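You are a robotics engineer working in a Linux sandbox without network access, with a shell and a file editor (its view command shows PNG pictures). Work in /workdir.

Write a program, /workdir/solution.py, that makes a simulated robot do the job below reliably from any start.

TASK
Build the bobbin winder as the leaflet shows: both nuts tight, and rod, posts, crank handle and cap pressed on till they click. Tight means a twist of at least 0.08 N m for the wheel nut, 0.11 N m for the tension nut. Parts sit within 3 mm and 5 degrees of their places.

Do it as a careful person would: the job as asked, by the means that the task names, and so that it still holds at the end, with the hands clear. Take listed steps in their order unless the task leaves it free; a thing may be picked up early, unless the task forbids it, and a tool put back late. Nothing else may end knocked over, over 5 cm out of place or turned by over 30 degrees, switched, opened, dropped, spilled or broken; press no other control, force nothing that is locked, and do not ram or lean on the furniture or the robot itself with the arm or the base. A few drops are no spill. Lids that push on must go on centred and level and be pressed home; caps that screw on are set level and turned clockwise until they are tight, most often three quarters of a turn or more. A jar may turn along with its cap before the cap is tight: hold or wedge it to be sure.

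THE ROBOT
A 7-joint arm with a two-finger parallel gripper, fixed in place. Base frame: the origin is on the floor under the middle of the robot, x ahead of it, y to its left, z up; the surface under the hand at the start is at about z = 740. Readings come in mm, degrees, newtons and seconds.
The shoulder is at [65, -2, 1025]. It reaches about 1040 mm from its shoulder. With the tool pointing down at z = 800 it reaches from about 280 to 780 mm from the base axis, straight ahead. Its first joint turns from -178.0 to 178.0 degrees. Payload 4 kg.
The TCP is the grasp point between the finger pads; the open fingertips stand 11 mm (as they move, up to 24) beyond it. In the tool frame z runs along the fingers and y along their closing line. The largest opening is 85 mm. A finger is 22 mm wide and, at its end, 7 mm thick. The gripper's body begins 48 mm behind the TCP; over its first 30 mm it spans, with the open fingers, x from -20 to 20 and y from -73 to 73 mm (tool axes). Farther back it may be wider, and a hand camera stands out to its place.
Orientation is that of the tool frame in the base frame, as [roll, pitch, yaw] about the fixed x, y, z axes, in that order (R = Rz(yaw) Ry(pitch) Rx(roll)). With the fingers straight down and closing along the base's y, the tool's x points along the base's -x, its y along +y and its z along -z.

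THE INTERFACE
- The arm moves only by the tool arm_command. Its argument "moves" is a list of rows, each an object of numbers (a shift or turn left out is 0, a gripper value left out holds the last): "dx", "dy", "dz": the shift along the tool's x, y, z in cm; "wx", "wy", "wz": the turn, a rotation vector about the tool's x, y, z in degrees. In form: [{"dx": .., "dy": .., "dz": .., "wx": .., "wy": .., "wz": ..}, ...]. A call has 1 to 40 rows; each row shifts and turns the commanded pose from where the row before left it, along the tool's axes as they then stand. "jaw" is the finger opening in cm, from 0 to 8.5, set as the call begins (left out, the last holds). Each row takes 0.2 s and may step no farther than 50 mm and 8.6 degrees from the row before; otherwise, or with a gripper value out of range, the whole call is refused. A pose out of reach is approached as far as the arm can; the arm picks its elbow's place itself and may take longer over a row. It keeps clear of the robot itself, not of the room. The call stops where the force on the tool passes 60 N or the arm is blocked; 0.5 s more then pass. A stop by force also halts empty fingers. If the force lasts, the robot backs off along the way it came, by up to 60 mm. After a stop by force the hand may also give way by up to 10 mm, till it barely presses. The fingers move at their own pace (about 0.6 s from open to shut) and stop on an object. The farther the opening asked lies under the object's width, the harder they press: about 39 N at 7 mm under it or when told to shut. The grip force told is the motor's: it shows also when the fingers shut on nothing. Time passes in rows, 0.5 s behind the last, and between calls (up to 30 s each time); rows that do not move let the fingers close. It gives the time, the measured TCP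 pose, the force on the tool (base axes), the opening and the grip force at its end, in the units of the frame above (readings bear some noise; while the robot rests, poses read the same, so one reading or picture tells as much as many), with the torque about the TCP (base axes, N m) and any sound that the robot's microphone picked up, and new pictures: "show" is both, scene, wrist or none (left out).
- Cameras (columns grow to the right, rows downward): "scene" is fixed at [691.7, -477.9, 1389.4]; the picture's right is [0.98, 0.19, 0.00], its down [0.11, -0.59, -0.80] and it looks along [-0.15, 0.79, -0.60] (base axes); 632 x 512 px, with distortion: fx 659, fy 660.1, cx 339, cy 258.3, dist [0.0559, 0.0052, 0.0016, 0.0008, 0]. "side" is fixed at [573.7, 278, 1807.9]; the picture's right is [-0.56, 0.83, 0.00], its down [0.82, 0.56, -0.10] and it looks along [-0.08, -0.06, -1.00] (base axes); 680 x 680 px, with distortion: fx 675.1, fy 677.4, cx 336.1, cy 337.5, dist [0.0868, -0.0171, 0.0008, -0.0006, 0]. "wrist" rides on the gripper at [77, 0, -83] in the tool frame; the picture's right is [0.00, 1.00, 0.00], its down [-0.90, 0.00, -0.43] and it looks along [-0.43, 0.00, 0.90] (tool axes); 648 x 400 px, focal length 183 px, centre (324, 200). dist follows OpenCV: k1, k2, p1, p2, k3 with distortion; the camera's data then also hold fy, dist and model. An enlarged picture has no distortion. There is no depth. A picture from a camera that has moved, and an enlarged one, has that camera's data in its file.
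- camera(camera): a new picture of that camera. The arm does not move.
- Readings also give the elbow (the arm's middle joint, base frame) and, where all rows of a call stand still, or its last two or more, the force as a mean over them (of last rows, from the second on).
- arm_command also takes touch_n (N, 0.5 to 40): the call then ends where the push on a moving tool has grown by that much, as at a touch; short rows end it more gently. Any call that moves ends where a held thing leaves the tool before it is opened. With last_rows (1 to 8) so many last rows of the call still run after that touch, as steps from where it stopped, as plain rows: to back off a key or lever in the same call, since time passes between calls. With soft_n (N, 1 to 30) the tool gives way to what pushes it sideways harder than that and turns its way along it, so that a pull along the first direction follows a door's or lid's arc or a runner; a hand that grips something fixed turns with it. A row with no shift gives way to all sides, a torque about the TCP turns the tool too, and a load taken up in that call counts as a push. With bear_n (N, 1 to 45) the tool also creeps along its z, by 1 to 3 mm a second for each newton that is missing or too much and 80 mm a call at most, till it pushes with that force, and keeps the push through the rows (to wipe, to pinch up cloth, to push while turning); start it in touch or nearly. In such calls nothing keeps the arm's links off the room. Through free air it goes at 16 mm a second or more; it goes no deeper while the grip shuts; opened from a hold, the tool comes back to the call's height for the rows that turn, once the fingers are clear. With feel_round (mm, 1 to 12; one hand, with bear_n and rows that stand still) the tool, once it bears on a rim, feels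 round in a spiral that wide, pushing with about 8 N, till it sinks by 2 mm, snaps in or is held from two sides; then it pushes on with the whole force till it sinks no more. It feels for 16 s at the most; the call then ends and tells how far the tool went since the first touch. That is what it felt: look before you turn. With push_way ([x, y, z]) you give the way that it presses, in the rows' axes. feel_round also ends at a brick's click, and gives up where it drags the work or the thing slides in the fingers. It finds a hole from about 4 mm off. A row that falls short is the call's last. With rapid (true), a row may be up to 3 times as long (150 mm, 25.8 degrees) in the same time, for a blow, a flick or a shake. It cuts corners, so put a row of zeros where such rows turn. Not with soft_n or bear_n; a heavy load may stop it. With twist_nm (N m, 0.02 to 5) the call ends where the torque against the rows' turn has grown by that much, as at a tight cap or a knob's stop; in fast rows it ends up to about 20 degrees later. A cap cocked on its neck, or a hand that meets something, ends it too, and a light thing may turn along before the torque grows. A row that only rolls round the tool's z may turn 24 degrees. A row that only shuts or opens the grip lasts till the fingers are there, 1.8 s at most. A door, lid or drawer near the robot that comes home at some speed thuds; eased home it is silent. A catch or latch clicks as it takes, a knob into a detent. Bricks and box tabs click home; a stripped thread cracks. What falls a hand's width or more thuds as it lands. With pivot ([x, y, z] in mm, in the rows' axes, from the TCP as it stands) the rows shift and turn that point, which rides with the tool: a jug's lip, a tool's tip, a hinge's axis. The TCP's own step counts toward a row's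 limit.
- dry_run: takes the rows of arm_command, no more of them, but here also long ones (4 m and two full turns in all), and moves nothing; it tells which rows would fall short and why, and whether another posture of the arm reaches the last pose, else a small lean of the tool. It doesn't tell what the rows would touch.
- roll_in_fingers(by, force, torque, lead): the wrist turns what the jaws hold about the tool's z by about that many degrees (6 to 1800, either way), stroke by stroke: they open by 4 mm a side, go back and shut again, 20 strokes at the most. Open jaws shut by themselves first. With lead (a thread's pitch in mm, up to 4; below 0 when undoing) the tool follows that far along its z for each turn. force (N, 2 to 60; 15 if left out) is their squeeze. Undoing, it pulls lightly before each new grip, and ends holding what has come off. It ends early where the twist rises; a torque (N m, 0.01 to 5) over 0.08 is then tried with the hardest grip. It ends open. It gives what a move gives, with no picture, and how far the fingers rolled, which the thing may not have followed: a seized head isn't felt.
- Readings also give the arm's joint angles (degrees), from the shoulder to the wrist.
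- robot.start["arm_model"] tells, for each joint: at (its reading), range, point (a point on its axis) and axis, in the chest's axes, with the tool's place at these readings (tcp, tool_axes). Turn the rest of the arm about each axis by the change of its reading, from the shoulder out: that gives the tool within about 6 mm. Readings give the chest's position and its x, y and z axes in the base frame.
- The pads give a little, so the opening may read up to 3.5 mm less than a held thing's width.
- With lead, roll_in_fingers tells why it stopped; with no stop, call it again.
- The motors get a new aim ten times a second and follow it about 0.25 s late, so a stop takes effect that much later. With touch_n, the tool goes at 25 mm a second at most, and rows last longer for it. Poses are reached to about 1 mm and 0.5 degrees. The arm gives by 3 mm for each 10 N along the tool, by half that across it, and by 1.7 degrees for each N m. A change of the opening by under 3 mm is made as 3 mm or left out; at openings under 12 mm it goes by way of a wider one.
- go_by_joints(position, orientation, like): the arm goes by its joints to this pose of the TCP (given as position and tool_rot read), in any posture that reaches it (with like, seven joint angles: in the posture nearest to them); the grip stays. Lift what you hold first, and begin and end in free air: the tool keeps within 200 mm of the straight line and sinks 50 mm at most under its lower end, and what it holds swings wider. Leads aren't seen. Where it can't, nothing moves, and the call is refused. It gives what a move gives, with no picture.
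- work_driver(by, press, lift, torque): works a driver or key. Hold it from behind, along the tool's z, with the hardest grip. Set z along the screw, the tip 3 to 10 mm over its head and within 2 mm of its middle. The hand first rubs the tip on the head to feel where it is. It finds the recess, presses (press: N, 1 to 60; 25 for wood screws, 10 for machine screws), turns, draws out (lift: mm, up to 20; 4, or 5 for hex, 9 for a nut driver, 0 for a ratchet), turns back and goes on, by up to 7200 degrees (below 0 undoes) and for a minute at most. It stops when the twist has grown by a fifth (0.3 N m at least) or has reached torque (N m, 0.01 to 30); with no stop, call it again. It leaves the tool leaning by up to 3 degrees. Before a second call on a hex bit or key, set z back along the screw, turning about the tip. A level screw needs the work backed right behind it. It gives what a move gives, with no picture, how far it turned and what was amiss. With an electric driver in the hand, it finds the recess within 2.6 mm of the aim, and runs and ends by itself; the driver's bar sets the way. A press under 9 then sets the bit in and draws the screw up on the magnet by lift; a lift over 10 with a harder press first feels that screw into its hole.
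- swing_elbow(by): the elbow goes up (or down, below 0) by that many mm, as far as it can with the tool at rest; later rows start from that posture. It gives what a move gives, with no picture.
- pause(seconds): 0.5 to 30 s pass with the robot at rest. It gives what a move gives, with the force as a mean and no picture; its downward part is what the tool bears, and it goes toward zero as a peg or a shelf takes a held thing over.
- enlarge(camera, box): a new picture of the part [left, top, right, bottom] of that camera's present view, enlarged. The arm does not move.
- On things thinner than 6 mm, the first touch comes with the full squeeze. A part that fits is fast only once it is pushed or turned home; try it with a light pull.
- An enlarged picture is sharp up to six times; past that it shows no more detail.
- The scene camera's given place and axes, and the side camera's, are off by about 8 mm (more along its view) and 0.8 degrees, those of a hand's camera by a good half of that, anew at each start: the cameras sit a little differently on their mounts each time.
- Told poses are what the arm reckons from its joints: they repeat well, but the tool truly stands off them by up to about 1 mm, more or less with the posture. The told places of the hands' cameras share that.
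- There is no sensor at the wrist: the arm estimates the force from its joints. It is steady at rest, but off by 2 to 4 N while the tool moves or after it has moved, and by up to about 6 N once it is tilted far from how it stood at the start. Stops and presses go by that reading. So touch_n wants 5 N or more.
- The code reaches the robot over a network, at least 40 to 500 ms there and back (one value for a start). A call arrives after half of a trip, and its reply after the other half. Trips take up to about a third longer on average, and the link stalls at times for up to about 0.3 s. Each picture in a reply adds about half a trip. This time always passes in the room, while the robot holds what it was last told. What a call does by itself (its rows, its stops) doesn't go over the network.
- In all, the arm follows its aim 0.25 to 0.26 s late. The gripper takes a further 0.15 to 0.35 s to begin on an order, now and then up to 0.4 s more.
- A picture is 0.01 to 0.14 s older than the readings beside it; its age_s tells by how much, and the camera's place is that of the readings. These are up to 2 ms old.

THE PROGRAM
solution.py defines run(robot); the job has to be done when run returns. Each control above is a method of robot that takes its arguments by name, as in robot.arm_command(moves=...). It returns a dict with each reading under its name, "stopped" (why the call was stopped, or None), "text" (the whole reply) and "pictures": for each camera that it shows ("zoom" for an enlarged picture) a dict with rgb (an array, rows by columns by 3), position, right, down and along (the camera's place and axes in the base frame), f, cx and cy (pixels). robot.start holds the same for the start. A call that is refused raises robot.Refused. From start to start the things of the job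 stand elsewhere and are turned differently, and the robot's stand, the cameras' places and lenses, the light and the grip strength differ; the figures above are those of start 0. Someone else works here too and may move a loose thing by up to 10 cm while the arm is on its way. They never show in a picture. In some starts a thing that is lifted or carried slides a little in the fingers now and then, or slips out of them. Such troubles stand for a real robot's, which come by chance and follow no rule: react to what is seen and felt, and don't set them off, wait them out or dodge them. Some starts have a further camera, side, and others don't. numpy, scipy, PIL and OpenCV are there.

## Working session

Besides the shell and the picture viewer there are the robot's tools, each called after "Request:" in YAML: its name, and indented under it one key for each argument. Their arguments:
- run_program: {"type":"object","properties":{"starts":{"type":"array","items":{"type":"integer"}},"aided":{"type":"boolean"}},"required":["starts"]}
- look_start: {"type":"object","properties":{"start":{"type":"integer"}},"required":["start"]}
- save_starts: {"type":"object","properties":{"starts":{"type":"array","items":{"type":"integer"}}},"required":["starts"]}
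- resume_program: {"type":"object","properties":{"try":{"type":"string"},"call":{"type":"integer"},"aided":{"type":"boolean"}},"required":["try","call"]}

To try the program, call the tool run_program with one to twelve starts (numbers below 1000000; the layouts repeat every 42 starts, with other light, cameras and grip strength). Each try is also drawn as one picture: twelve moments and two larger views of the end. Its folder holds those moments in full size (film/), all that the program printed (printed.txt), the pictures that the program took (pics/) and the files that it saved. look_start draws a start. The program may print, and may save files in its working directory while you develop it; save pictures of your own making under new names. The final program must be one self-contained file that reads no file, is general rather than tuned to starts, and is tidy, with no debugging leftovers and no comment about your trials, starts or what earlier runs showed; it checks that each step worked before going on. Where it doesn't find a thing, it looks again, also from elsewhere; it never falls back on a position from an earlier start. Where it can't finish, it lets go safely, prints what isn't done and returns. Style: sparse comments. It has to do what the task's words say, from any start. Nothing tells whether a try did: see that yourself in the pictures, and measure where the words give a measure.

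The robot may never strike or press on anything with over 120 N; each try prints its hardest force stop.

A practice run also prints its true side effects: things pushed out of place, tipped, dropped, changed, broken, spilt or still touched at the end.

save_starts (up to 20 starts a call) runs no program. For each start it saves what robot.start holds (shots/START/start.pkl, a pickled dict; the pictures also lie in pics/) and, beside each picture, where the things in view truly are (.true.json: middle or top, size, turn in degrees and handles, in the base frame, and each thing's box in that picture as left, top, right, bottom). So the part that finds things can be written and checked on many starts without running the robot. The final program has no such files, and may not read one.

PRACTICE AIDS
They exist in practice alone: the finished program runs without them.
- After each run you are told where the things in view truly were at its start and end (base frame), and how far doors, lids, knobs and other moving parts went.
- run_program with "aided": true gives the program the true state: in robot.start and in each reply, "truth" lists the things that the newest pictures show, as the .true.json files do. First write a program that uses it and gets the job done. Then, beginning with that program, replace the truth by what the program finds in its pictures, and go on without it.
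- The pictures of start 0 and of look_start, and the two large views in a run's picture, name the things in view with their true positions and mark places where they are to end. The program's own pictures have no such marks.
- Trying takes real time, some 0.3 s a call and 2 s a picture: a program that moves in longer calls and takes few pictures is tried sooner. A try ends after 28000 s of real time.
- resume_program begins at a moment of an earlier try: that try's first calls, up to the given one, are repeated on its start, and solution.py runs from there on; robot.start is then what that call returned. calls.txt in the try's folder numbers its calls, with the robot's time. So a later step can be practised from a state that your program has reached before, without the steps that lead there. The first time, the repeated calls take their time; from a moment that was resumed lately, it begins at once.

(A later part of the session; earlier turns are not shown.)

```bash
cd /workdir && cat src/10_geometry.py src/20_shapes.py
```

```text
"""Builds the bobbin winder of the leaflet. Lengths are in mm, angles in degrees."""
import contextlib
import functools
import itertools
from collections import namedtuple

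import cv2
import numpy as np
from scipy import ndimage
from scipy.optimize import linear_sum_assignment
from scipy.spatial.transform import Rotation

X, Y, Z = np.eye(3)
LEVEL = X + Y
norm = np.linalg.norm


class Setback(Exception):
    """A step went wrong and may be tried again."""


# ---------------------------------------------------------------- geometry

def unit(v):
    v = np.asarray(v, float)
    return v / (norm(v, axis=-1, keepdims=True) + 1e-12)


def angle(a, b):
    return np.degrees(np.arccos(np.clip((unit(a) * unit(b)).sum(-1), -1, 1)))


def wrap(degrees):
    return (degrees + 180) % 360 - 180


def bearing(v):
    return np.degrees(np.arctan2(v[1], v[0]))


def turn(axis, degrees):
    spin = np.radians(degrees)[..., None] * unit(axis)
    return cv2.Rodrigues(spin)[0] if spin.ndim == 1 else Rotation.from_rotvec(spin).as_matrix()


def swing(a, b):
    """The least rotation that takes direction a to direction b."""
    return turn(np.cross(a, b) + 1e-9 * X, angle(a, b))


def frame(place=(0, 0, 0), rotation=np.eye(3)):
    pose = np.zeros(np.broadcast_shapes(np.shape(place)[:-1], rotation.shape[:-2]) + (4, 4))
    pose[..., :3, :3], pose[..., :3, 3], pose[..., 3, 3] = rotation, place, 1
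    return pose


def inv(pose):
    return frame(-pose[:3, :3].T @ pose[:3, 3], pose[:3, :3].T)


def carry(pose, points):
    return np.asarray(points) @ pose[:3, :3].T + pose[:3, 3]


def shifted(pose, by):
    return frame(by) @ pose


def twist(x):
    return frame(x[:3], Rotation.from_rotvec(np.radians(x[3:6])).as_matrix())


def about(point, rotation):
    return frame(point - rotation @ point, rotation)


def grid(*axes):
    return np.stack(np.meshgrid(*axes, indexing="ij"), -1).reshape(-1, len(axes)).astype(float)


def span(reach, step):
    return np.arange(-round(reach / step), round(reach / step) + 1) * step


def level_shifts(reach, step):
    return grid(span(reach, step), span(reach, step), [0])


def yawed(pose, yaws):
    return [about(pose[:3, 3], turn(Z, yaw)) @ pose for yaw in yaws]


HALF_TURN = frame(rotation=turn(Z, 180))


class Solid:
    """A box, or a cylinder along its z."""

    def __init__(self, pose, half, is_round=False):
        self.pose, self.half, self.is_round = pose, np.asarray(half, float), is_round
        self.back = inv(pose)

    def distance(self, points):
        x, y, z = np.abs(carry(self.back, points)).T
        if self.is_round:
            x, y = np.hypot(x, y), y - 1e3
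        x, y, z = x - self.half[0], y - self.half[1], z - self.half[2]
        outside = np.sqrt(np.maximum(x, 0) ** 2 + np.maximum(y, 0) ** 2 + np.maximum(z, 0) ** 2)
        return outside + np.minimum(np.maximum(np.maximum(x, y), z), 0)

    def hides(self, eye, points, grow=0.0):
        start, half = carry(self.back, eye)[:, None], self.half[:, None] + grow
        way = self.back[:3, :3] @ (points - eye).T + 1e-9
        a, b = (-half - start) / way, (half - start) / way
        enter, leave = np.minimum(a, b).max(0), np.maximum(a, b).min(0)
        if self.is_round:
            square = way[0] ** 2 + way[1] ** 2
            middle = -(way[0] * start[0] + way[1] * start[1]) / square
            outside = start[0] ** 2 + start[1] ** 2 - half[0] ** 2
            root = np.sqrt(np.maximum(middle ** 2 - outside / square, 0))
            enter, leave = np.maximum(enter, middle - root), np.minimum(leave, middle + root)
        return (enter < leave) & (enter < 1) & (leave > 0)


def hidden(solids, eye, points):
    mask = np.zeros(len(points), bool)
    for solid in solids:
        mask |= solid.hides(eye, points)
    return mask
# ---------------------------------------------------------------- the kit

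def circle(radius, z, count):
    a = np.arange(count) * 2 * np.pi / count
    return (np.column_stack([radius * np.cos(a), radius * np.sin(a), np.full(count, z)]),
            np.column_stack([-np.sin(a), np.cos(a), np.zeros(count)]))


def stroke(a, b, step):
    count = max(1, round(norm(b - a) / step))
    points = a + (np.arange(count)[:, None] + 0.5) / count * (b - a)
    return points, np.tile(unit(b - a), (count, 1)), np.full(count, norm(b - a) / count)


def joined(pieces):
    return tuple(np.concatenate(column) for column in zip(*pieces))


class Shape:
    """Gives its outline as points, tangents and lengths, and its bulk as solids."""
    extras = ()

    def edges(self, eye, step):
        pieces = [self.own_edges(eye, step)]
        for shape, offset in self.extras:
            points, tangents, lengths = shape.edges(eye - offset, min(step, 1.0))
            pieces.append((points + offset, tangents, lengths))
        return joined(pieces)

    def solids(self, pose):
        return self.own_solids(pose) + [
            solid for shape, offset in self.extras for solid in shape.solids(pose @ frame(offset))]


class Turned(Shape):
    """A body of revolution; its profile of (radius, height) runs out, up and in again."""
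    CELL = 0.1

    def __init__(self, name, profile, bulk=None, grip=None, tint=None, either_way=False,
                 lying=90, waist=(0, 0), marks=(), extras=()):
        self.name, self.tint, self.either_way, self.lying = name, tint, either_way, lying
        self.waist, self.marks, self.extras = waist, marks, extras
        self.profile = np.array(profile, float)
        self.radius, self.height = self.profile.max(0)
        self.bulk = bulk or [(self.radius, 0, self.height)]
        self.grip = grip or self.bulk[0]
        self.reach = np.hypot(self.radius, self.height / 2)
        along = np.roll(self.profile, -1, 0) - self.profile
        self.normals = unit(along[:, ::-1] * [1, -1])
        cells = np.round(self.profile / self.CELL).astype(np.int32) + [0, 5]
        section = np.zeros(cells.max(0)[::-1] + 5, np.uint8)
        self.section = cv2.erode(cv2.fillPoly(section, [cells], 1), np.ones((5, 5))) > 0

    def own_solids(self, pose):
        return [Solid(pose @ frame(Z * (low + high) / 2), (r, r, (high - low) / 2), True)
                for r, low, high in self.bulk]

    def covered(self, eye, points):
        steps = np.cumsum(np.linspace(0.5, max(0.8, self.reach / 12), 40))
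        probes = points[:, None] + unit(eye - points)[:, None] * steps[:, None]
        rows = np.clip(probes[..., 2] / self.CELL + 5.5, 0, len(self.section) - 1)
        columns = np.minimum(np.hypot(probes[..., 0], probes[..., 1]) / self.CELL + 0.5,
                             self.section.shape[1] - 1)
        return self.section[rows.astype(int), columns.astype(int)].any(1)

    def own_edges(self, eye, step):
        points, tangents, lengths = self.outline(round(angle(eye, Z) / 2), round(8 * np.log(norm(eye))), step)
        spin = turn(Z, bearing(eye)).T
        return points @ spin, tangents @ spin, lengths

    @functools.lru_cache(maxsize=3000)
    def outline(self, slant, distance, step):
        eye = np.exp(distance / 8) * turn(Y, 2 * slant)[:, 2]
        off, pieces = abs(eye[0]) + 1e-6, []
        creases = zip(self.profile, np.roll(self.normals, 1, 0), self.normals)
        for (r, z), before, after in [*creases, *((mark, (1, 0), (1, 0.6)) for mark in self.marks)]:
            if r < 1:
                continue
            count = max(12, round(2 * np.pi * r / step))
            points, tangents = circle(r, z, count)
            out = points[:, :2] @ eye[:2] / r - r
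            a, b = (n[0] * out + n[1] * (eye[2] - z) > 0 for n in (before, after))
            crowded = (norm(self.profile - (r, z), axis=1) < 1.5).sum() > 1
            inside = (angle(before, after) > 28) * (0.3 if crowded else 0.6)
            weight = np.where(a & b, inside, a | b) * 2 * np.pi * r / count
            pieces.append((points[weight > 0], tangents[weight > 0], weight[weight > 0]))
        for low, high, n in zip(self.profile, np.roll(self.profile, -1, 0), self.normals):
            cosine = (low[0] - n[1] * (eye[2] - low[1]) / n[0]) / off if n[0] > 0.3 else 2
            if abs(cosine) < 1 and norm(high - low) > 1.5:
                for a in (-np.arccos(cosine), np.arccos(cosine)):
                    ends = [np.array([r * np.cos(a), r * np.sin(a), z]) for r, z in (low, high)]
                    pieces.append(stroke(*ends, step))
        points, tangents, lengths = joined(pieces)
        seen = ~self.covered(eye, points)
        return points[seen], tangents[seen], lengths[seen]

    @functools.lru_cache(maxsize=None)
    def skin(self, step):
        """Points over the sides and ends of the bulk."""
        rings = [(r, z) for r, low, high in self.bulk
                 for z in np.linspace(low, high, 2 + int((high - low) / step))]
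        rings += [(s, z) for r, low, high in self.bulk for z in (low, high)
                  for s in np.arange(r - step, 0, -step)]
        return np.vstack([circle(r, z, max(4, round(2 * np.pi * r / step)))[0] for r, z in rings])

    def lowest(self, rise):
        """Height of the lowest point over the origin, when the axis has this upward part."""
        return (self.profile @ [-np.sqrt(max(0, 1 - rise ** 2)), rise]).min()

    def resting(self, spot, tilt, yaw=0.0):
        """The pose with the axis tilted so far from upright and the middle over a spot."""
        rotation = turn(Z, yaw) @ turn(Y, tilt)
        return frame(spot - LEVEL * rotation[:, 2] * self.height / 2 - Z * self.lowest(rotation[2, 2]),
                     rotation)


class Slab(Shape):
    """A plate whose origin is the middle of its top."""
    height = 0.0

    def __init__(self, name, half, thickness, holes=(), extras=()):
        self.name, self.half, self.thickness = name, np.array(half, float), thickness
        self.holes, self.extras = holes, extras
        self.corners = np.array([[-1, -1, 0], [1, -1, 0], [1, 1, 0], [-1, 1, 0]]) * [*self.half, 0]

    def own_solids(self, pose):
        return [Solid(pose @ frame(-Z * self.thickness / 2), (*self.half, self.thickness / 2))]

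    def own_edges(self, eye, step):
        pieces = []
        for a, b in zip(self.corners, np.roll(self.corners, -1, 0)):
            slant = unit(a + b) @ unit(eye - (a + b) / 2)
            # A side face seen as a sliver blurs with the edge above it.
            if not 0 < slant < 0.12:
                points, tangents, lengths = stroke(a, b, 3 * step)
                pieces.append((points, tangents, lengths / 3))
        for x, y, r in self.holes:
            points, tangents = circle(r, 0, 24)
            pieces.append((points + [x, y, 0], tangents, np.full(24, r / 4)))
        return joined(pieces)


def ring(outer, bore, height, bevel=0.8):
    top = height - bevel
    return [(bore, bevel), (bore + bevel, 0), (outer - bevel, 0), (outer, bevel),
            (outer, top), (outer - bevel, height), (bore + bevel, height), (bore, top)]


def pin(radius, height, bevel=1.0):
    return Turned("pin", [(0, 0), (radius, 0), (radius, height - bevel),
                          (radius - bevel, height), (0, height)])


def hole(radius):
    return Slab("hole", (0, 0), 0, holes=[(0, 0, radius)])


STEEL = "grey, or yellow or green where it mirrors"
CRANK = np.array([39.0, 0, 12])
CRANK_PIN = pin(3.5, 14)
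COLLAR = Turned("brass collar", ring(10.5, 5.3, 10), tint="yellow", either_way=True)
WHEEL = Turned("drive wheel", [(5.25, 0), (49, 0), (50, 1), (50, 11), (49, 12), (27, 12), (24, 6.4),
                               (14.1, 6.4), (14.1, 25), (13.1, 26), (5.25, 26)],
               bulk=[(50, 0, 12), (14, 12, 26)], grip=(14, 12, 25), tint="red",
               extras=[(CRANK_PIN, CRANK)])
SPINDLE = Turned("tyred spindle", [(5.25, 0), (9, 0), (10.6, 0.8), (11.5, 3), (11.5, 9), (10.6, 11.2),
                                   (9, 12), (9, 35), (8, 36), (2.8, 36), (2.8, 47), (1.8, 48), (0, 48),
                                   (0, 24), (5.25, 24)],
                 bulk=[(11.5, 0, 12), (9, 12, 36), (2.8, 36, 48)], grip=(9, 12, 35), tint=STEEL,
                 lying=95.5)
HANDLE = Turned("crank handle", [(3.7, 0.8), (4.5, 0), (7, 0), (8, 1), (8, 29.6), (5.6, 32), (0, 32),
                                 (0, 16), (3.7, 16)], grip=(8, 1, 30), tint="yellow")
WHEEL_NUT = Turned("wheel nut", ring(13, 3.3, 13), tint="grey", either_way=True)
DISC = Turned("tension disc", [(3.3, 0), (12.5, 1.5), (12.5, 3.3), (3.3, 4.8)],
              grip=(12.5, 1.5, 3.3), tint=STEEL, either_way=True, lying=9)
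SPRING = Turned("tension spring", [(5.5, 0), (6.8, 0), (6.8, 16), (5.5, 16)], tint=STEEL,
                either_way=True, marks=[(6.8, z) for z in (2.7, 5.3, 8, 10.7, 13.3)])
TENSION_NUT = Turned("tension nut", ring(11, 3.3, 13), tint="yellow", either_way=True)
RED_POST = Turned("red post", [(0, 0), (4, 0), (5, 1), (5, 12), (8, 12), (8, 68), (6, 70), (0, 70)],
                  bulk=[(5, 0, 12), (8, 12, 70)], grip=(8, 12, 68), tint="red")
GUIDE = Turned("white post", [(0, 0), (2.2, 0), (3, 0.8), (3, 12), (7, 12), (7, 34), (3.6, 37), (7, 40),
                              (7, 46.3), (5.2, 48), (0, 48)],
               bulk=[(3, 0, 12), (7, 12, 48)], grip=(7, 12, 46), waist=(34, 40), tint="grey")
ROD = Turned("spool rod", [(0, 0), (3, 0), (4, 1), (4, 12), (8, 12), (8, 18), (3.2, 18), (3.2, 95),
                           (2.2, 96), (0, 96)],
             bulk=[(4, 0, 12), (8, 12, 18), (3.2, 18, 96)], grip=(3.2, 18, 95), tint=STEEL,
             lying=93.6)
SEAT = Turned("spool seat", ring(22, 3.6, 9), tint="grey", either_way=True)
SPOOL = Turned("large spool", [(3.6, 0.8), (4.4, 0), (19.2, 0), (20, 0.8), (20, 3), (19, 3), (19, 55),
                               (20, 55), (20, 57.2), (19.2, 58), (4.4, 58), (3.6, 57.2)],
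               tint="yellow and grey", either_way=True)
CAP = Turned("cap", [(3.4, 0.8), (4.2, 0), (11.4, 0), (12, 0.6), (12, 12), (11.6, 13.3), (10.6, 14.4),
                     (9, 15), (0, 16), (0, 11), (3.4, 11)], grip=(12, 0.5, 12.5), tint="blue")
BOBBIN = Turned("metal bobbin", [(3, 0), (12.7, 0), (12.7, 1), (4.5, 1), (4.5, 10), (12.7, 10),
                                 (12.7, 11), (3, 11)], grip=(12.7, 10, 11), tint="blue", either_way=True)

AXLE_AT, SPINDLE_AT, STUD_AT = np.array([[92.0, 8, 0], [30.3, 8, 0], [-62, -42, 0]])
ROD_AT, GUIDE_AT, RED_POST_AT = np.array([[-108.0, 36, 0], [-122, -42, 0], [-4, -26, 0]])
PEGS_AT = np.array([[-50.0, 46, 0], [-8, 50, 0]])
AXLE = Turned("axle", [(0, 0), (5, 0), (5, 36.5), (4, 37.5), (3, 37.5), (3, 47.5), (2, 48.5), (0, 48.5)],
              bulk=[(5, 0, 37.5), (3, 37.5, 48.5)])
STUD = Turned("stud", [(0, 0), (7, 0), (7, 6.5), (6, 7.5), (3, 7.5), (3, 45.6), (2, 46.6), (0, 46.6)],
              bulk=[(7, 0, 7.5), (3, 7.5, 46.6)])
SPINDLE_PIN, PEG = pin(5, 29.6, 1.5), pin(2.8, 12)
BASE = Slab("winder base", (150, 70), 22,
            holes=[(*ROD_AT[:2], 4.3), (*GUIDE_AT[:2], 3.25), (*RED_POST_AT[:2], 5.25)],
            extras=[(AXLE, AXLE_AT), (SPINDLE_PIN, SPINDLE_AT), (STUD, STUD_AT),
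                    (PEG, PEGS_AT[0]), (PEG, PEGS_AT[1])])
RACK_SLOTS = [(DISC, (0, -116, 8)), (DISC, (58, -116, 8)),
              (ROD, (-58, 116, -12)), (RED_POST, (58, 116, -12))]
RACK = Slab("rack", (85, 145), 16, holes=[(0, 116, 3.3)],
            extras=[(pin(6, 8, 0.1), np.array([x, -116.0, 0])) for x in (0, 58)])
LEAFLET, LEAFLET_SLOPE = Slab("leaflet", (210, 148.5), 220), 60
TABLE, TABLE_HEIGHT = Slab("table", (420, 294.5), 30), 740.0

KIT = [COLLAR, COLLAR, WHEEL, SPINDLE, HANDLE, WHEEL_NUT, DISC, DISC, SPRING, TENSION_NUT,
       RED_POST, GUIDE, ROD, SEAT, SPOOL, CAP, BOBBIN, BOBBIN, BOBBIN]


class Thing:
    def __init__(self, shape, pose):
        self.shape, self.pose = shape, pose

    @property
    def place(self):
        return self.pose[:3, 3]

    @property
    def axis(self):
        return self.pose[:3, 2]

    @property
    def middle(self):
        return self.place + self.axis * self.shape.height / 2

    @property
    def top(self):
        return self.place[2] - self.shape.lowest(-self.axis[2])

    def solids(self):
        return self.shape.solids(self.pose)

    def reversed(self):
        return Thing(self.shape, self.pose @ about(Z * self.shape.height / 2, turn(X, 180)))

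    def inset(self, points):
        """How far points lie within a slab's outline."""
        return (self.shape.half - np.abs(carry(inv(self.pose), points)[..., :2])).min(-1)
```

```bash
cd /workdir && cat src/30_hand.py src/40_vision.py src/50_arm.py
```

```text
# ---------------------------------------------------------------- the hand's shape

LENS = frame((77, -0.4, -82.55), turn(Y, -25.487) @ turn(Z, 90))
WIDE_OPEN = 85.0
PAD_HALF, PAD_LENGTH = 11.0, 37.0


def tip_reach(opening):
    """How far the fingertips stand beyond the TCP."""
    return np.interp(opening, [0, 12, 25, 40, 60, 85], [24.2, 24.5, 24.0, 22.4, 18.9, 11.1])


def hand_boxes(opening):
    """Lower and upper corners of the hand's boxes in the tool frame; the first four are fingers."""
    h, tip = opening / 2, tip_reach(opening)
    paired = [((-11, h, tip - 38), (11, h + 7, tip)),
              ((-9, h + 7, tip - 45), (9, h + 13.5, tip - 5)),
              ((-14, h + 1, tip - 60), (14, h + 31, tip - 39)),
              ((-20, max(h - 14, h / 2 + 2), -92), (20, max(64, h + 31), tip - 56))]
    boxes = []
    for (x0, y0, z0), (x1, y1, z1) in paired:
        boxes += [((x0, y0, z0), (x1, y1, z1)), ((x0, -y1, z0), (x1, -y0, z1))]
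    boxes += [((-20, -42, -100), (20, 42, -48)), ((-53, -17, -116), (-30, 17, -81)),
              ((60, -22, -114), (95, 22, -82)), ((30, -42, -162), (75, 42, -135)),
              ((-38, -38, -200), (38, 38, -98)), ((-46, -46, -360), (46, 46, -200))]
    return np.array(boxes, float)


def hand_solids(pose, opening):
    """The part of the hand that its camera sees."""
    return [Solid(pose @ frame((low + high) / 2), (high - low) / 2 + 0.6)
            for low, high in hand_boxes(opening)[:9]]


@functools.lru_cache(maxsize=None)
def hand_skin(opening):
    """For each box of the hand, points over it and the extra room that it wants."""
    pieces = []
    for k, (low, high) in enumerate(hand_boxes(opening)):
        step, extra = (4, 0) if k < 4 else (9, 3) if k < 11 else (20, 10)
        box = grid(*(np.linspace(a, b, 2 + int((b - a) / step)) for a, b in zip(low, high)))
        pieces.append((box[(np.isclose(box, low) | np.isclose(box, high)).any(1)], extra))
    return pieces


class Body:
    """What moves with the tool: the hand at some opening and the thing that it holds."""

    def __init__(self, opening, held=None):
        self.pieces = list(hand_skin(round(2 * opening) / 2))
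        if held:
            self.pieces.append((carry(held.pose, held.shape.skin(6)), 0))
        self.centres = np.array([points.mean(0) for points, _ in self.pieces])
        self.radii = np.array([norm(points - points.mean(0), axis=1).max() + extra
                               for points, extra in self.pieces])

    def lowest(self, pose):
        return min(carry(pose, points)[:, 2].min() for points, _ in self.pieces)

    def gap(self, poses, solids, enough):
        """The least distance to the solids over these poses, told up to enough."""
        poses = np.reshape(poses, (-1, 4, 4))
        turns, places = np.swapaxes(poses[:, :3, :3], 1, 2), poses[:, None, :3, 3]
        centres = (self.centres @ turns + places).reshape(-1, 3)
        for solid in solids:
            near = solid.distance(centres).reshape(len(poses), -1) < self.radii + enough
            for k in np.flatnonzero(near.any(0)):
                points, extra = self.pieces[k]
                points = (points @ turns[near[:, k]] + places[near[:, k]]).reshape(-1, 3)
                enough = min(enough, solid.distance(points).min() - extra)
                if enough < 0:
                    return enough
        return enough
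# ---------------------------------------------------------------- pictures

CHANCE = 0.17  # share of an outline that clutter may bear out


class View:
    """A picture with the pose of its camera and the solids that stand in its way."""

    def __init__(self, rgb, pose, focal, centre, blinds=()):
        self.rgb, self.pose, self.focal, self.centre = rgb, pose, focal, np.asarray(centre, float)
        self.blinds, self.source = list(blinds), self

    @property
    def eye(self):
        return self.pose[:3, 3]

    def tone(self):
        return cv2.GaussianBlur(16 * np.sqrt(self.rgb.astype(np.float32) + 12), (0, 0), 0.7)

    def grain(self):
        """Edge direction as (cos 2a, sin 2a), faded where the edge drowns in noise."""
        gx, gy = (cv2.Sobel(self.tone, cv2.CV_32F, *order) / 8 for order in ((1, 0), (0, 1)))
        xx, yy, xy = (cv2.GaussianBlur((a * b).sum(2), (0, 0), 0.8)
                      for a, b in ((gx, gx), (gy, gy), (gx, gy)))
        power = xx + yy
        floor = 3 * np.median(power[::3, ::3]) + 4 + 0.5 * cv2.GaussianBlur(power, (0, 0), 2.5)
        return np.dstack([xx - yy, 2 * xy]) / (power + floor)[..., None]

    def pixels(self, local):
        return self.centre + self.focal * local[..., :2] / np.maximum(local[..., 2:], 1)

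    def project(self, points):
        return self.pixels(carry(inv(self.pose), points))

    def within(self, pixels, margin=2):
        size = np.array(self.rgb.shape[1::-1])
        return ((pixels > margin) & (pixels < size - 1 - margin)).all(-1)

    def shows(self, points, solids=()):
        return (self.source.within(self.source.project(points))
                & ~hidden([*self.blinds, *solids], self.eye, points))

    def patch(self, point, radius, scale, solids=()):
        """The view turned to face a point, at so many pixels to the mm there."""
        way = carry(inv(self.pose), point)
        rotation, focal, half = swing(Z, way), scale * norm(way), int(radius * scale)
        fine = 2 if focal * way[2] < 0.6 * self.focal * norm(way) else 1
        size = (2 * half + 1) * fine
        old = np.array([[self.focal, 0, self.centre[0]], [0, self.focal, self.centre[1]], [0, 0, 1]])
        new = np.array([[1, 0, (1 - size) / 2], [0, 1, (1 - size) / 2], [0, 0, focal * fine]])
        rgb = cv2.warpPerspective(self.rgb, old @ rotation @ new, (size, size),
                                  flags=cv2.WARP_INVERSE_MAP | cv2.INTER_CUBIC,
                                  borderMode=cv2.BORDER_REPLICATE)
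        rgb = cv2.resize(rgb, (2 * half + 1,) * 2, interpolation=cv2.INTER_AREA)
        view = View(rgb, self.pose @ frame(rotation=rotation), focal, (half, half),
                    [s for s in (*self.blinds, *solids) if s.hides(self.eye, point[None], radius)[0]])
        view.source = self
        return view

    def shrunk(self, times):
        rgb = cv2.resize(self.rgb, None, fx=1 / times, fy=1 / times, interpolation=cv2.INTER_AREA)
        return View(rgb, self.pose, self.focal / times, (self.centre + 0.5) / times - 0.5, self.blinds)


def sample(image, pixels):
    pixels = pixels.astype(np.float32)
    return cv2.remap(image, pixels[..., 0], pixels[..., 1], cv2.INTER_LINEAR,
                     borderMode=cv2.BORDER_REPLICATE)


class Trace:
    """The edges of a shape as one view should show them."""

    def __init__(self, shape, pose, view, solids=(), step=1.0):
        points, tangents, lengths = shape.edges(carry(inv(pose), view.eye), step)
        seen = view.shows(carry(pose, points), solids)
        self.view, self.points, self.lengths = view, points[seen], lengths[seen]
        self.pixels = view.project(carry(pose, self.points))
        along = view.project(carry(pose, self.points + 0.1 * tangents[seen])) - self.pixels
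        self.across = unit(along)[:, ::-1] * [1, -1]

    def support(self, shifts=np.zeros((1, 1, 2))):
        """Length of outline that the picture bears out, for each shift in pixels."""
        if not len(self.points):
            return np.zeros(len(shifts))
        x, y = self.across.T
        wanted = np.column_stack([x * x - y * y, 2 * x * y]) * self.lengths[:, None]
        pixels, shifts = self.pixels.astype(np.float32), shifts.astype(np.float32)
        found = cv2.remap(self.view.grain, pixels[:, 0] + shifts[..., 0], pixels[:, 1] + shifts[..., 1],
                          cv2.INTER_LINEAR)
        return found.reshape(len(shifts), -1) @ wanted.ravel().astype(np.float32)

    def offsets(self, reach):
        """Distance across the outline to the best edge in the picture, and that edge's weight."""
        steps = np.arange(-int(reach) - 2, int(reach) + 3)
        line = self.pixels[:, None] + steps[:, None] * self.across[:, None]
        along = self.across[:, None, ::-1] * [1, -1]
        tones = sum(sample(self.view.tone, line + a * along) for a in (-1.5, 0, 1.5)) / 3
        slope = norm(tones[:, 2:] - tones[:, :-2], axis=2) / 2
        mid, steps = slope[:, 1:-1], steps[2:-2]
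        peak = (mid >= slope[:, :-2]) & (mid > slope[:, 2:])
        best = (peak * mid / (mid + 8) * np.exp(-0.85 * (steps / reach) ** 2)).argmax(1)
        rows = np.arange(len(best))
        a, b, c = (slope[rows, best + k] for k in range(3))
        offset = steps[best] + np.clip(0.5 * (a - c) / np.minimum(a - 2 * b + c, -1e-6), -0.5, 0.5)
        return offset, peak[rows, best] * b * b / (b * b + 25) * self.lengths


def fit_edges(shape, views, placing, spread, reaches, solids=(), mounting=None):
    """Finds x so that the shape at placing(x) lies on the pictures' edges; spread is x's prior."""
    spread = np.asarray(spread, float)
    x = np.zeros(len(spread))
    told, prior = [view.pose for view in views], np.diag(1 / spread ** 2)
    mounting = mounting or (lambda x: np.eye(4))
    for reach in reaches:
        rows = []
        nudged = [(placing(x + d), mounting(x + d)) for d in 0.01 * np.eye(len(x))]
        for view, camera in zip(views, told):
            trace = Trace(shape, placing(x), view, solids)
            if len(trace.points) > 3:
                moved = [view.pixels(carry(inv(camera @ mount) @ pose, trace.points))
                         for pose, mount in nudged]
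                slopes = ((moved - trace.pixels) * trace.across).sum(2).T / 0.01
                rows.append((slopes, *trace.offsets(reach)))
        if not rows:
            break
        slopes, offsets, weights = joined(rows)
        step = np.zeros(len(x))
        for scale in (0.7, 0.7, 0.4, 0.3, 0.3, 0.3):
            robust = weights / (1 + ((offsets - slopes @ step) / (scale * reach)) ** 2) ** 2
            step = np.linalg.solve(slopes.T * robust @ slopes + prior,
                                   slopes.T * robust @ offsets - prior @ x)
        x += step
        for view, camera in zip(views, told):
            view.pose = camera @ mounting(x)
    return x


def agreement(shape, pose, views, solids=()):
    """Share of the outline in view that the pictures bear out."""
    traces = [Trace(shape, pose, view, solids) for view in views]
    return sum(t.support()[0] for t in traces) / (sum(t.lengths.sum() for t in traces) + 5)


def slid(pose):
    """Placing by a shift and a turn about the vertical."""
    return lambda x: frame(pose[:3, 3] + x[:3], turn(Z, x[3]) @ pose[:3, :3])


def best_shift(shape, pose, views, shifts, solids=(), step=1.0, exact=False):
    """Of these shifts, the one that the pictures bear out best: support, length in view, shift."""
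    total, length = np.zeros(len(shifts)), 0.0
    for view in views:
        trace = Trace(shape, pose, view, solids, step)
        if len(trace.points):
            points = carry(pose, trace.points if exact else trace.points.mean(0, keepdims=True))
            total += np.concatenate([
                trace.support(view.project(points + some[:, None]) - view.project(points))
                for some in np.array_split(shifts, 1 + len(shifts) // 2000)])
            length += trace.lengths.sum()
    return total.max(), length, shifts[total.argmax()]


def best_pose(shape, poses, views, shifts, **options):
    tries = [(*best_shift(shape, pose, views, shifts, **options), pose) for pose in poses]
    _, _, shift, pose = max(tries, key=lambda t: t[0] - CHANCE * t[1])
    return shifted(pose, shift)


def fitted(shape, pose, views, spread, solids=()):
    """The pose, shifted and turned about the vertical on to the pictures' edges."""
    return slid(pose)(fit_edges(shape, views, slid(pose), spread, [4, 3, 2, 2], solids))
# ---------------------------------------------------------------- the arm

SHOULDER = np.array([60.0, 0, 1024.9])
UPPER_ARM, FOREARM, HAND_LENGTH = 420.8, 314.3, 309.5


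def pointing_down(yaw):
    """Tool axes with the fingers down and the camera's side toward this bearing."""
    return turn(Z, yaw) @ np.diag([1.0, -1, -1])


def posture(poses):
    """Joint angles with the elbow up; NaN out of reach."""
    wrist = poses[..., :3, 3] - HAND_LENGTH * poses[..., :3, 2] - SHOULDER
    cosine = ((wrist ** 2).sum(-1) - UPPER_ARM ** 2 - FOREARM ** 2) / (2 * UPPER_ARM * FOREARM)
    elbow = np.arccos(np.where(np.abs(cosine) < 1, cosine, np.nan))
    slew = np.arctan2(wrist[..., 1], wrist[..., 0])
    lift = (np.arctan2(norm(wrist[..., :2], axis=-1), wrist[..., 2])
            - np.arctan2(FOREARM * np.sin(elbow), UPPER_ARM + FOREARM * np.cos(elbow)))
    forearm = turn(Z, np.degrees(slew)) @ turn(Y, np.degrees(np.nan_to_num(lift + elbow)))
    m = np.swapaxes(forearm, -1, -2) @ poses[..., :3, :3] * [-1, -1, 1]
    return np.degrees(np.stack([slew, lift, 0 * slew, elbow, -np.arctan2(m[..., 1, 2], m[..., 0, 2]),
                                np.arccos(np.clip(m[..., 2, 2], -1, 1)),
                                -np.arctan2(m[..., 2, 1], -m[..., 2, 0])], -1))


def tool_axes(joints):
    q = joints.T
    return turn(Z, q[0]) @ turn(Y, q[1] + q[3]) @ turn(Z, -q[4]) @ turn(Y, q[5]) @ turn(Z, 180 - q[6])


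def strain(poses):
    """Near 0 for easy poses, 1 and more near the joints' limits, infinite past them."""
    q = posture(poses)
    slack = np.stack([(q[..., 3] - 16) / 25, (143 - q[..., 3]) / 14, (105 - np.abs(q[..., 4])) / 50,
                      (q[..., 5] - 16) / 20, (111 - q[..., 5]) / 10,
                      (152 - np.abs(q[..., 6])) / 40], -1)
    return np.where((slack > 0).all(-1), (np.clip(1 - slack, 0, 1) ** 2).sum(-1), np.inf)


def within_reach(poses):
    """Poses moved level, toward or away from the robot, till the elbow can bend to them."""
    wrist = poses[..., :3, 3] - HAND_LENGTH * poses[..., :3, 2] - SHOULDER
    level, length = wrist * LEVEL, np.clip(norm(wrist, axis=-1, keepdims=True), 265, 729)
    return shifted(poses, unit(level) * np.sqrt(length ** 2 - wrist[..., 2:] ** 2) - level)


def outward(point):
    return unit((point - SHOULDER) * LEVEL)


def leaning(point, roll, lean):
    """Tool axes at a point: rolled from the easiest turn, with the fingers leaning outward."""
    return turn(np.cross(outward(point), Z), lean) @ pointing_down(bearing(outward(point)) + roll)


def between(a, b, step=30.0, step_turn=8.0, count=1):
    """Poses along the straight way from a, which is left out, to b."""
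    way = b[:3, 3] - a[:3, 3]
    spin = Rotation.from_matrix(a[:3, :3].T @ b[:3, :3]).as_rotvec()
    count = max(count, int(np.ceil(max(norm(way) / step, np.degrees(norm(spin)) / step_turn))))
    shares = np.arange(1, count + 1)[:, None] / count
    return frame(a[:3, 3] + shares * way, a[:3, :3] @ Rotation.from_rotvec(shares * spin).as_matrix())


def sweep(a, b, bow=0.0, step=42.0, step_turn=7.5):
    """Poses from a, which is left out, round the robot to b, drawn in midway by the bow."""
    start, end = posture(a), posture(b)
    if np.isnan(start + end).any():
        return between(a, b, step, step_turn)
    near, far = a[:3, 3] - SHOULDER, b[:3, 3] - SHOULDER
    slew = wrap(bearing(far) - bearing(near))
    way = turn(Z, -slew) @ far - near

    def along(shares):
        s = shares[:, None]
        places = near + s * way - bow * np.sin(np.pi * s) * outward(a[:3, 3])
        places = SHOULDER + (turn(Z, slew * shares) @ places[..., None])[..., 0]
        return within_reach(frame(places, tool_axes(start + s * (end - start))))

    shares = np.linspace(0, 1, 61)
    poses = along(shares)
    turns = Rotation.from_matrix(poses[:, :3, :3])
    lengths = np.maximum(norm(np.diff(poses[:, :3, 3], axis=0), axis=1) / step,
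                         np.degrees((turns[:-1].inv() * turns[1:]).magnitude()) / step_turn)
    gone = np.append(0, np.cumsum(lengths + 1e-9))
    return along(np.interp(np.linspace(0, gone[-1], int(gone[-1]) + 2)[1:], gone, shares))


class Arm:
    """The robot's controls, with the commanded pose (aim) kept beside the measured one."""

    def __init__(self, robot):
        self.robot, self.mount, self.clicks = robot, np.eye(4), 0
        self.note(robot.start)
        self.aim = self.pose
        picture = robot.start["pictures"]["wrist"]
        self.focal, self.centre = picture["f"], np.array([picture["cx"], picture["cy"]], float)
        self.size = np.array(picture["rgb"].shape[1::-1])

    def note(self, reply):
        rotation = Rotation.from_euler("xyz", reply["tool_rot"], degrees=True)
        self.pose = frame(reply["position"], rotation.as_matrix())
        self.joints, self.opening = np.array(reply["joint angles"]), reply["grip_width"]
        self.force, self.squeeze = np.array(reply["ft_force"]), reply["gripper_force"]
        self.stopped, self.text, self.at_rest = reply["stopped"], reply["text"], False
        self.clicks += any(line.startswith("heard") and ("snap" in line or "click" in line)
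                           for line in self.text.splitlines())
        return reply

    def follow(self, poses, **options):
        """Goes through these poses, a row each; tells whether it got to the last."""
        for first in range(0, len(poses), 40):
            way = np.array([self.aim, *poses[first:first + 40]])
            rows = []
            for a, b in zip(way, way[1:]):
                step = inv(a) @ b
                spin = Rotation.from_matrix(step[:3, :3]).as_rotvec(degrees=True)
                rows.append(dict(zip(("dx", "dy", "dz", "wx", "wy", "wz"),
                                     map(float, (*step[:3, 3] / 10, *spin)))))
            self.note(self.robot.arm_command(moves=rows, **options))
            self.aim = way[-1]
            if "out of reach" in self.text:
                self.aim = self.pose
                return False
            if self.stopped:
                fine = np.vstack([between(a, b, 0.1, 0.1) for a, b in zip(way, way[1:])])
                self.aim = fine[norm((fine - self.pose) * [20, 20, 20, 1], axis=(1, 2)).argmin()]
                return False
        return True

    def glide(self, poses, **options):
        """Follows poses through free air, where the measured pose tells how the aim has drifted."""
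        if not self.follow(poses, **options):
            raise Setback(self.stopped or "a pose was out of reach")
        self.aim = between(self.aim, self.pose, count=3)[0]

    def line(self, pose, step=30.0, **options):
        return self.follow(between(self.aim, pose, step), **options)

    def shift(self, by, step=30.0, **options):
        return self.line(shifted(self.aim, by), step, **options)

    def jaw(self, opening):
        self.note(self.robot.arm_command(moves=[{}], jaw=float(np.clip(opening, 0, WIDE_OPEN)) / 10))

    def go_by_joints(self, pose):
        like = posture(pose)
        euler = Rotation.from_matrix(pose[:3, :3]).as_euler("xyz", degrees=True)
        try:
            self.note(self.robot.go_by_joints(
                position=pose[:3, 3].tolist(), orientation=euler.tolist(),
                like=(self.joints if np.isnan(like).any() else like).tolist()))
        except self.robot.Refused:
            return False
        self.aim = self.pose if self.stopped else pose
        return not self.stopped

    def rest(self):
        if not self.at_rest:
            self.note(self.robot.pause(seconds=0.8))
        self.at_rest = True

    def picture(self, middle=None, zoom=1.0):
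        self.rest()
        if zoom <= 1:
            shot = self.robot.camera(camera="wrist")["pictures"]["wrist"]
        else:
            half = self.size / (2 * min(zoom, 6))
            middle = np.clip(middle, half, self.size - half)
            box = [round(v) for v in (*(middle - half), *(middle + half))]
            shot = self.robot.enlarge(camera="wrist", box=box)["pictures"]["zoom"]
        told = camera_pose(shot)
        self.pose = told @ inv(LENS)
        return View(shot["rgb"], told @ self.mount, shot["f"], (shot["cx"] - 0.5, shot["cy"] - 0.5),
                    hand_solids(self.pose, self.opening))

    def blank(self, pose):
        """The view from a pose of the tool, without its picture."""
        return View(np.empty((*self.size[::-1], 0)), pose @ LENS @ self.mount, self.focal, self.centre,
                    hand_solids(pose, WIDE_OPEN))

    def look(self, point, radius):
        """An enlarged picture of a ball round this point."""
        pixels = self.blank(self.pose).project(point + radius * unit(grid(*[(-1, 0, 1)] * 3)))
        low, high = pixels.min(0), pixels.max(0)
        return self.picture((low + high) / 2, (self.size / (high - low)).min())

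    def panorama(self, points, zoom=4):
        """The whole picture, pieced together from enlarged ones where it shows these points."""
        whole = self.picture()
        rgb = cv2.resize(whole.rgb, None, fx=zoom, fy=zoom)
        (width, height), tile = self.size, self.size // zoom
        pixels = whole.project(points[whole.shows(points)])
        for column, row in np.unique(pixels // tile, axis=0).astype(int):
            sharp = self.picture((np.array([column, row]) + 0.5) * tile, zoom).rgb
            piece = rgb[row * height:(row + 1) * height, column * width:(column + 1) * width]
            sharp = cv2.resize(sharp, (width, height)).astype(np.float32)
            gain = (cv2.blur(piece.astype(np.float32), (91, 91)) + 2) / (cv2.blur(sharp, (91, 91)) + 2)
            piece[:] = np.clip(sharp * gain + 0.5, 0, 255)
        return View(rgb, whole.pose, zoom * whole.focal, zoom * (whole.centre + 0.5) - 0.5, whole.blinds)


def camera_pose(shot):
    u, _, vt = np.linalg.svd(np.column_stack([shot["right"], shot["down"], shot["along"]]))
    return frame(shot["position"], u @ vt)
```

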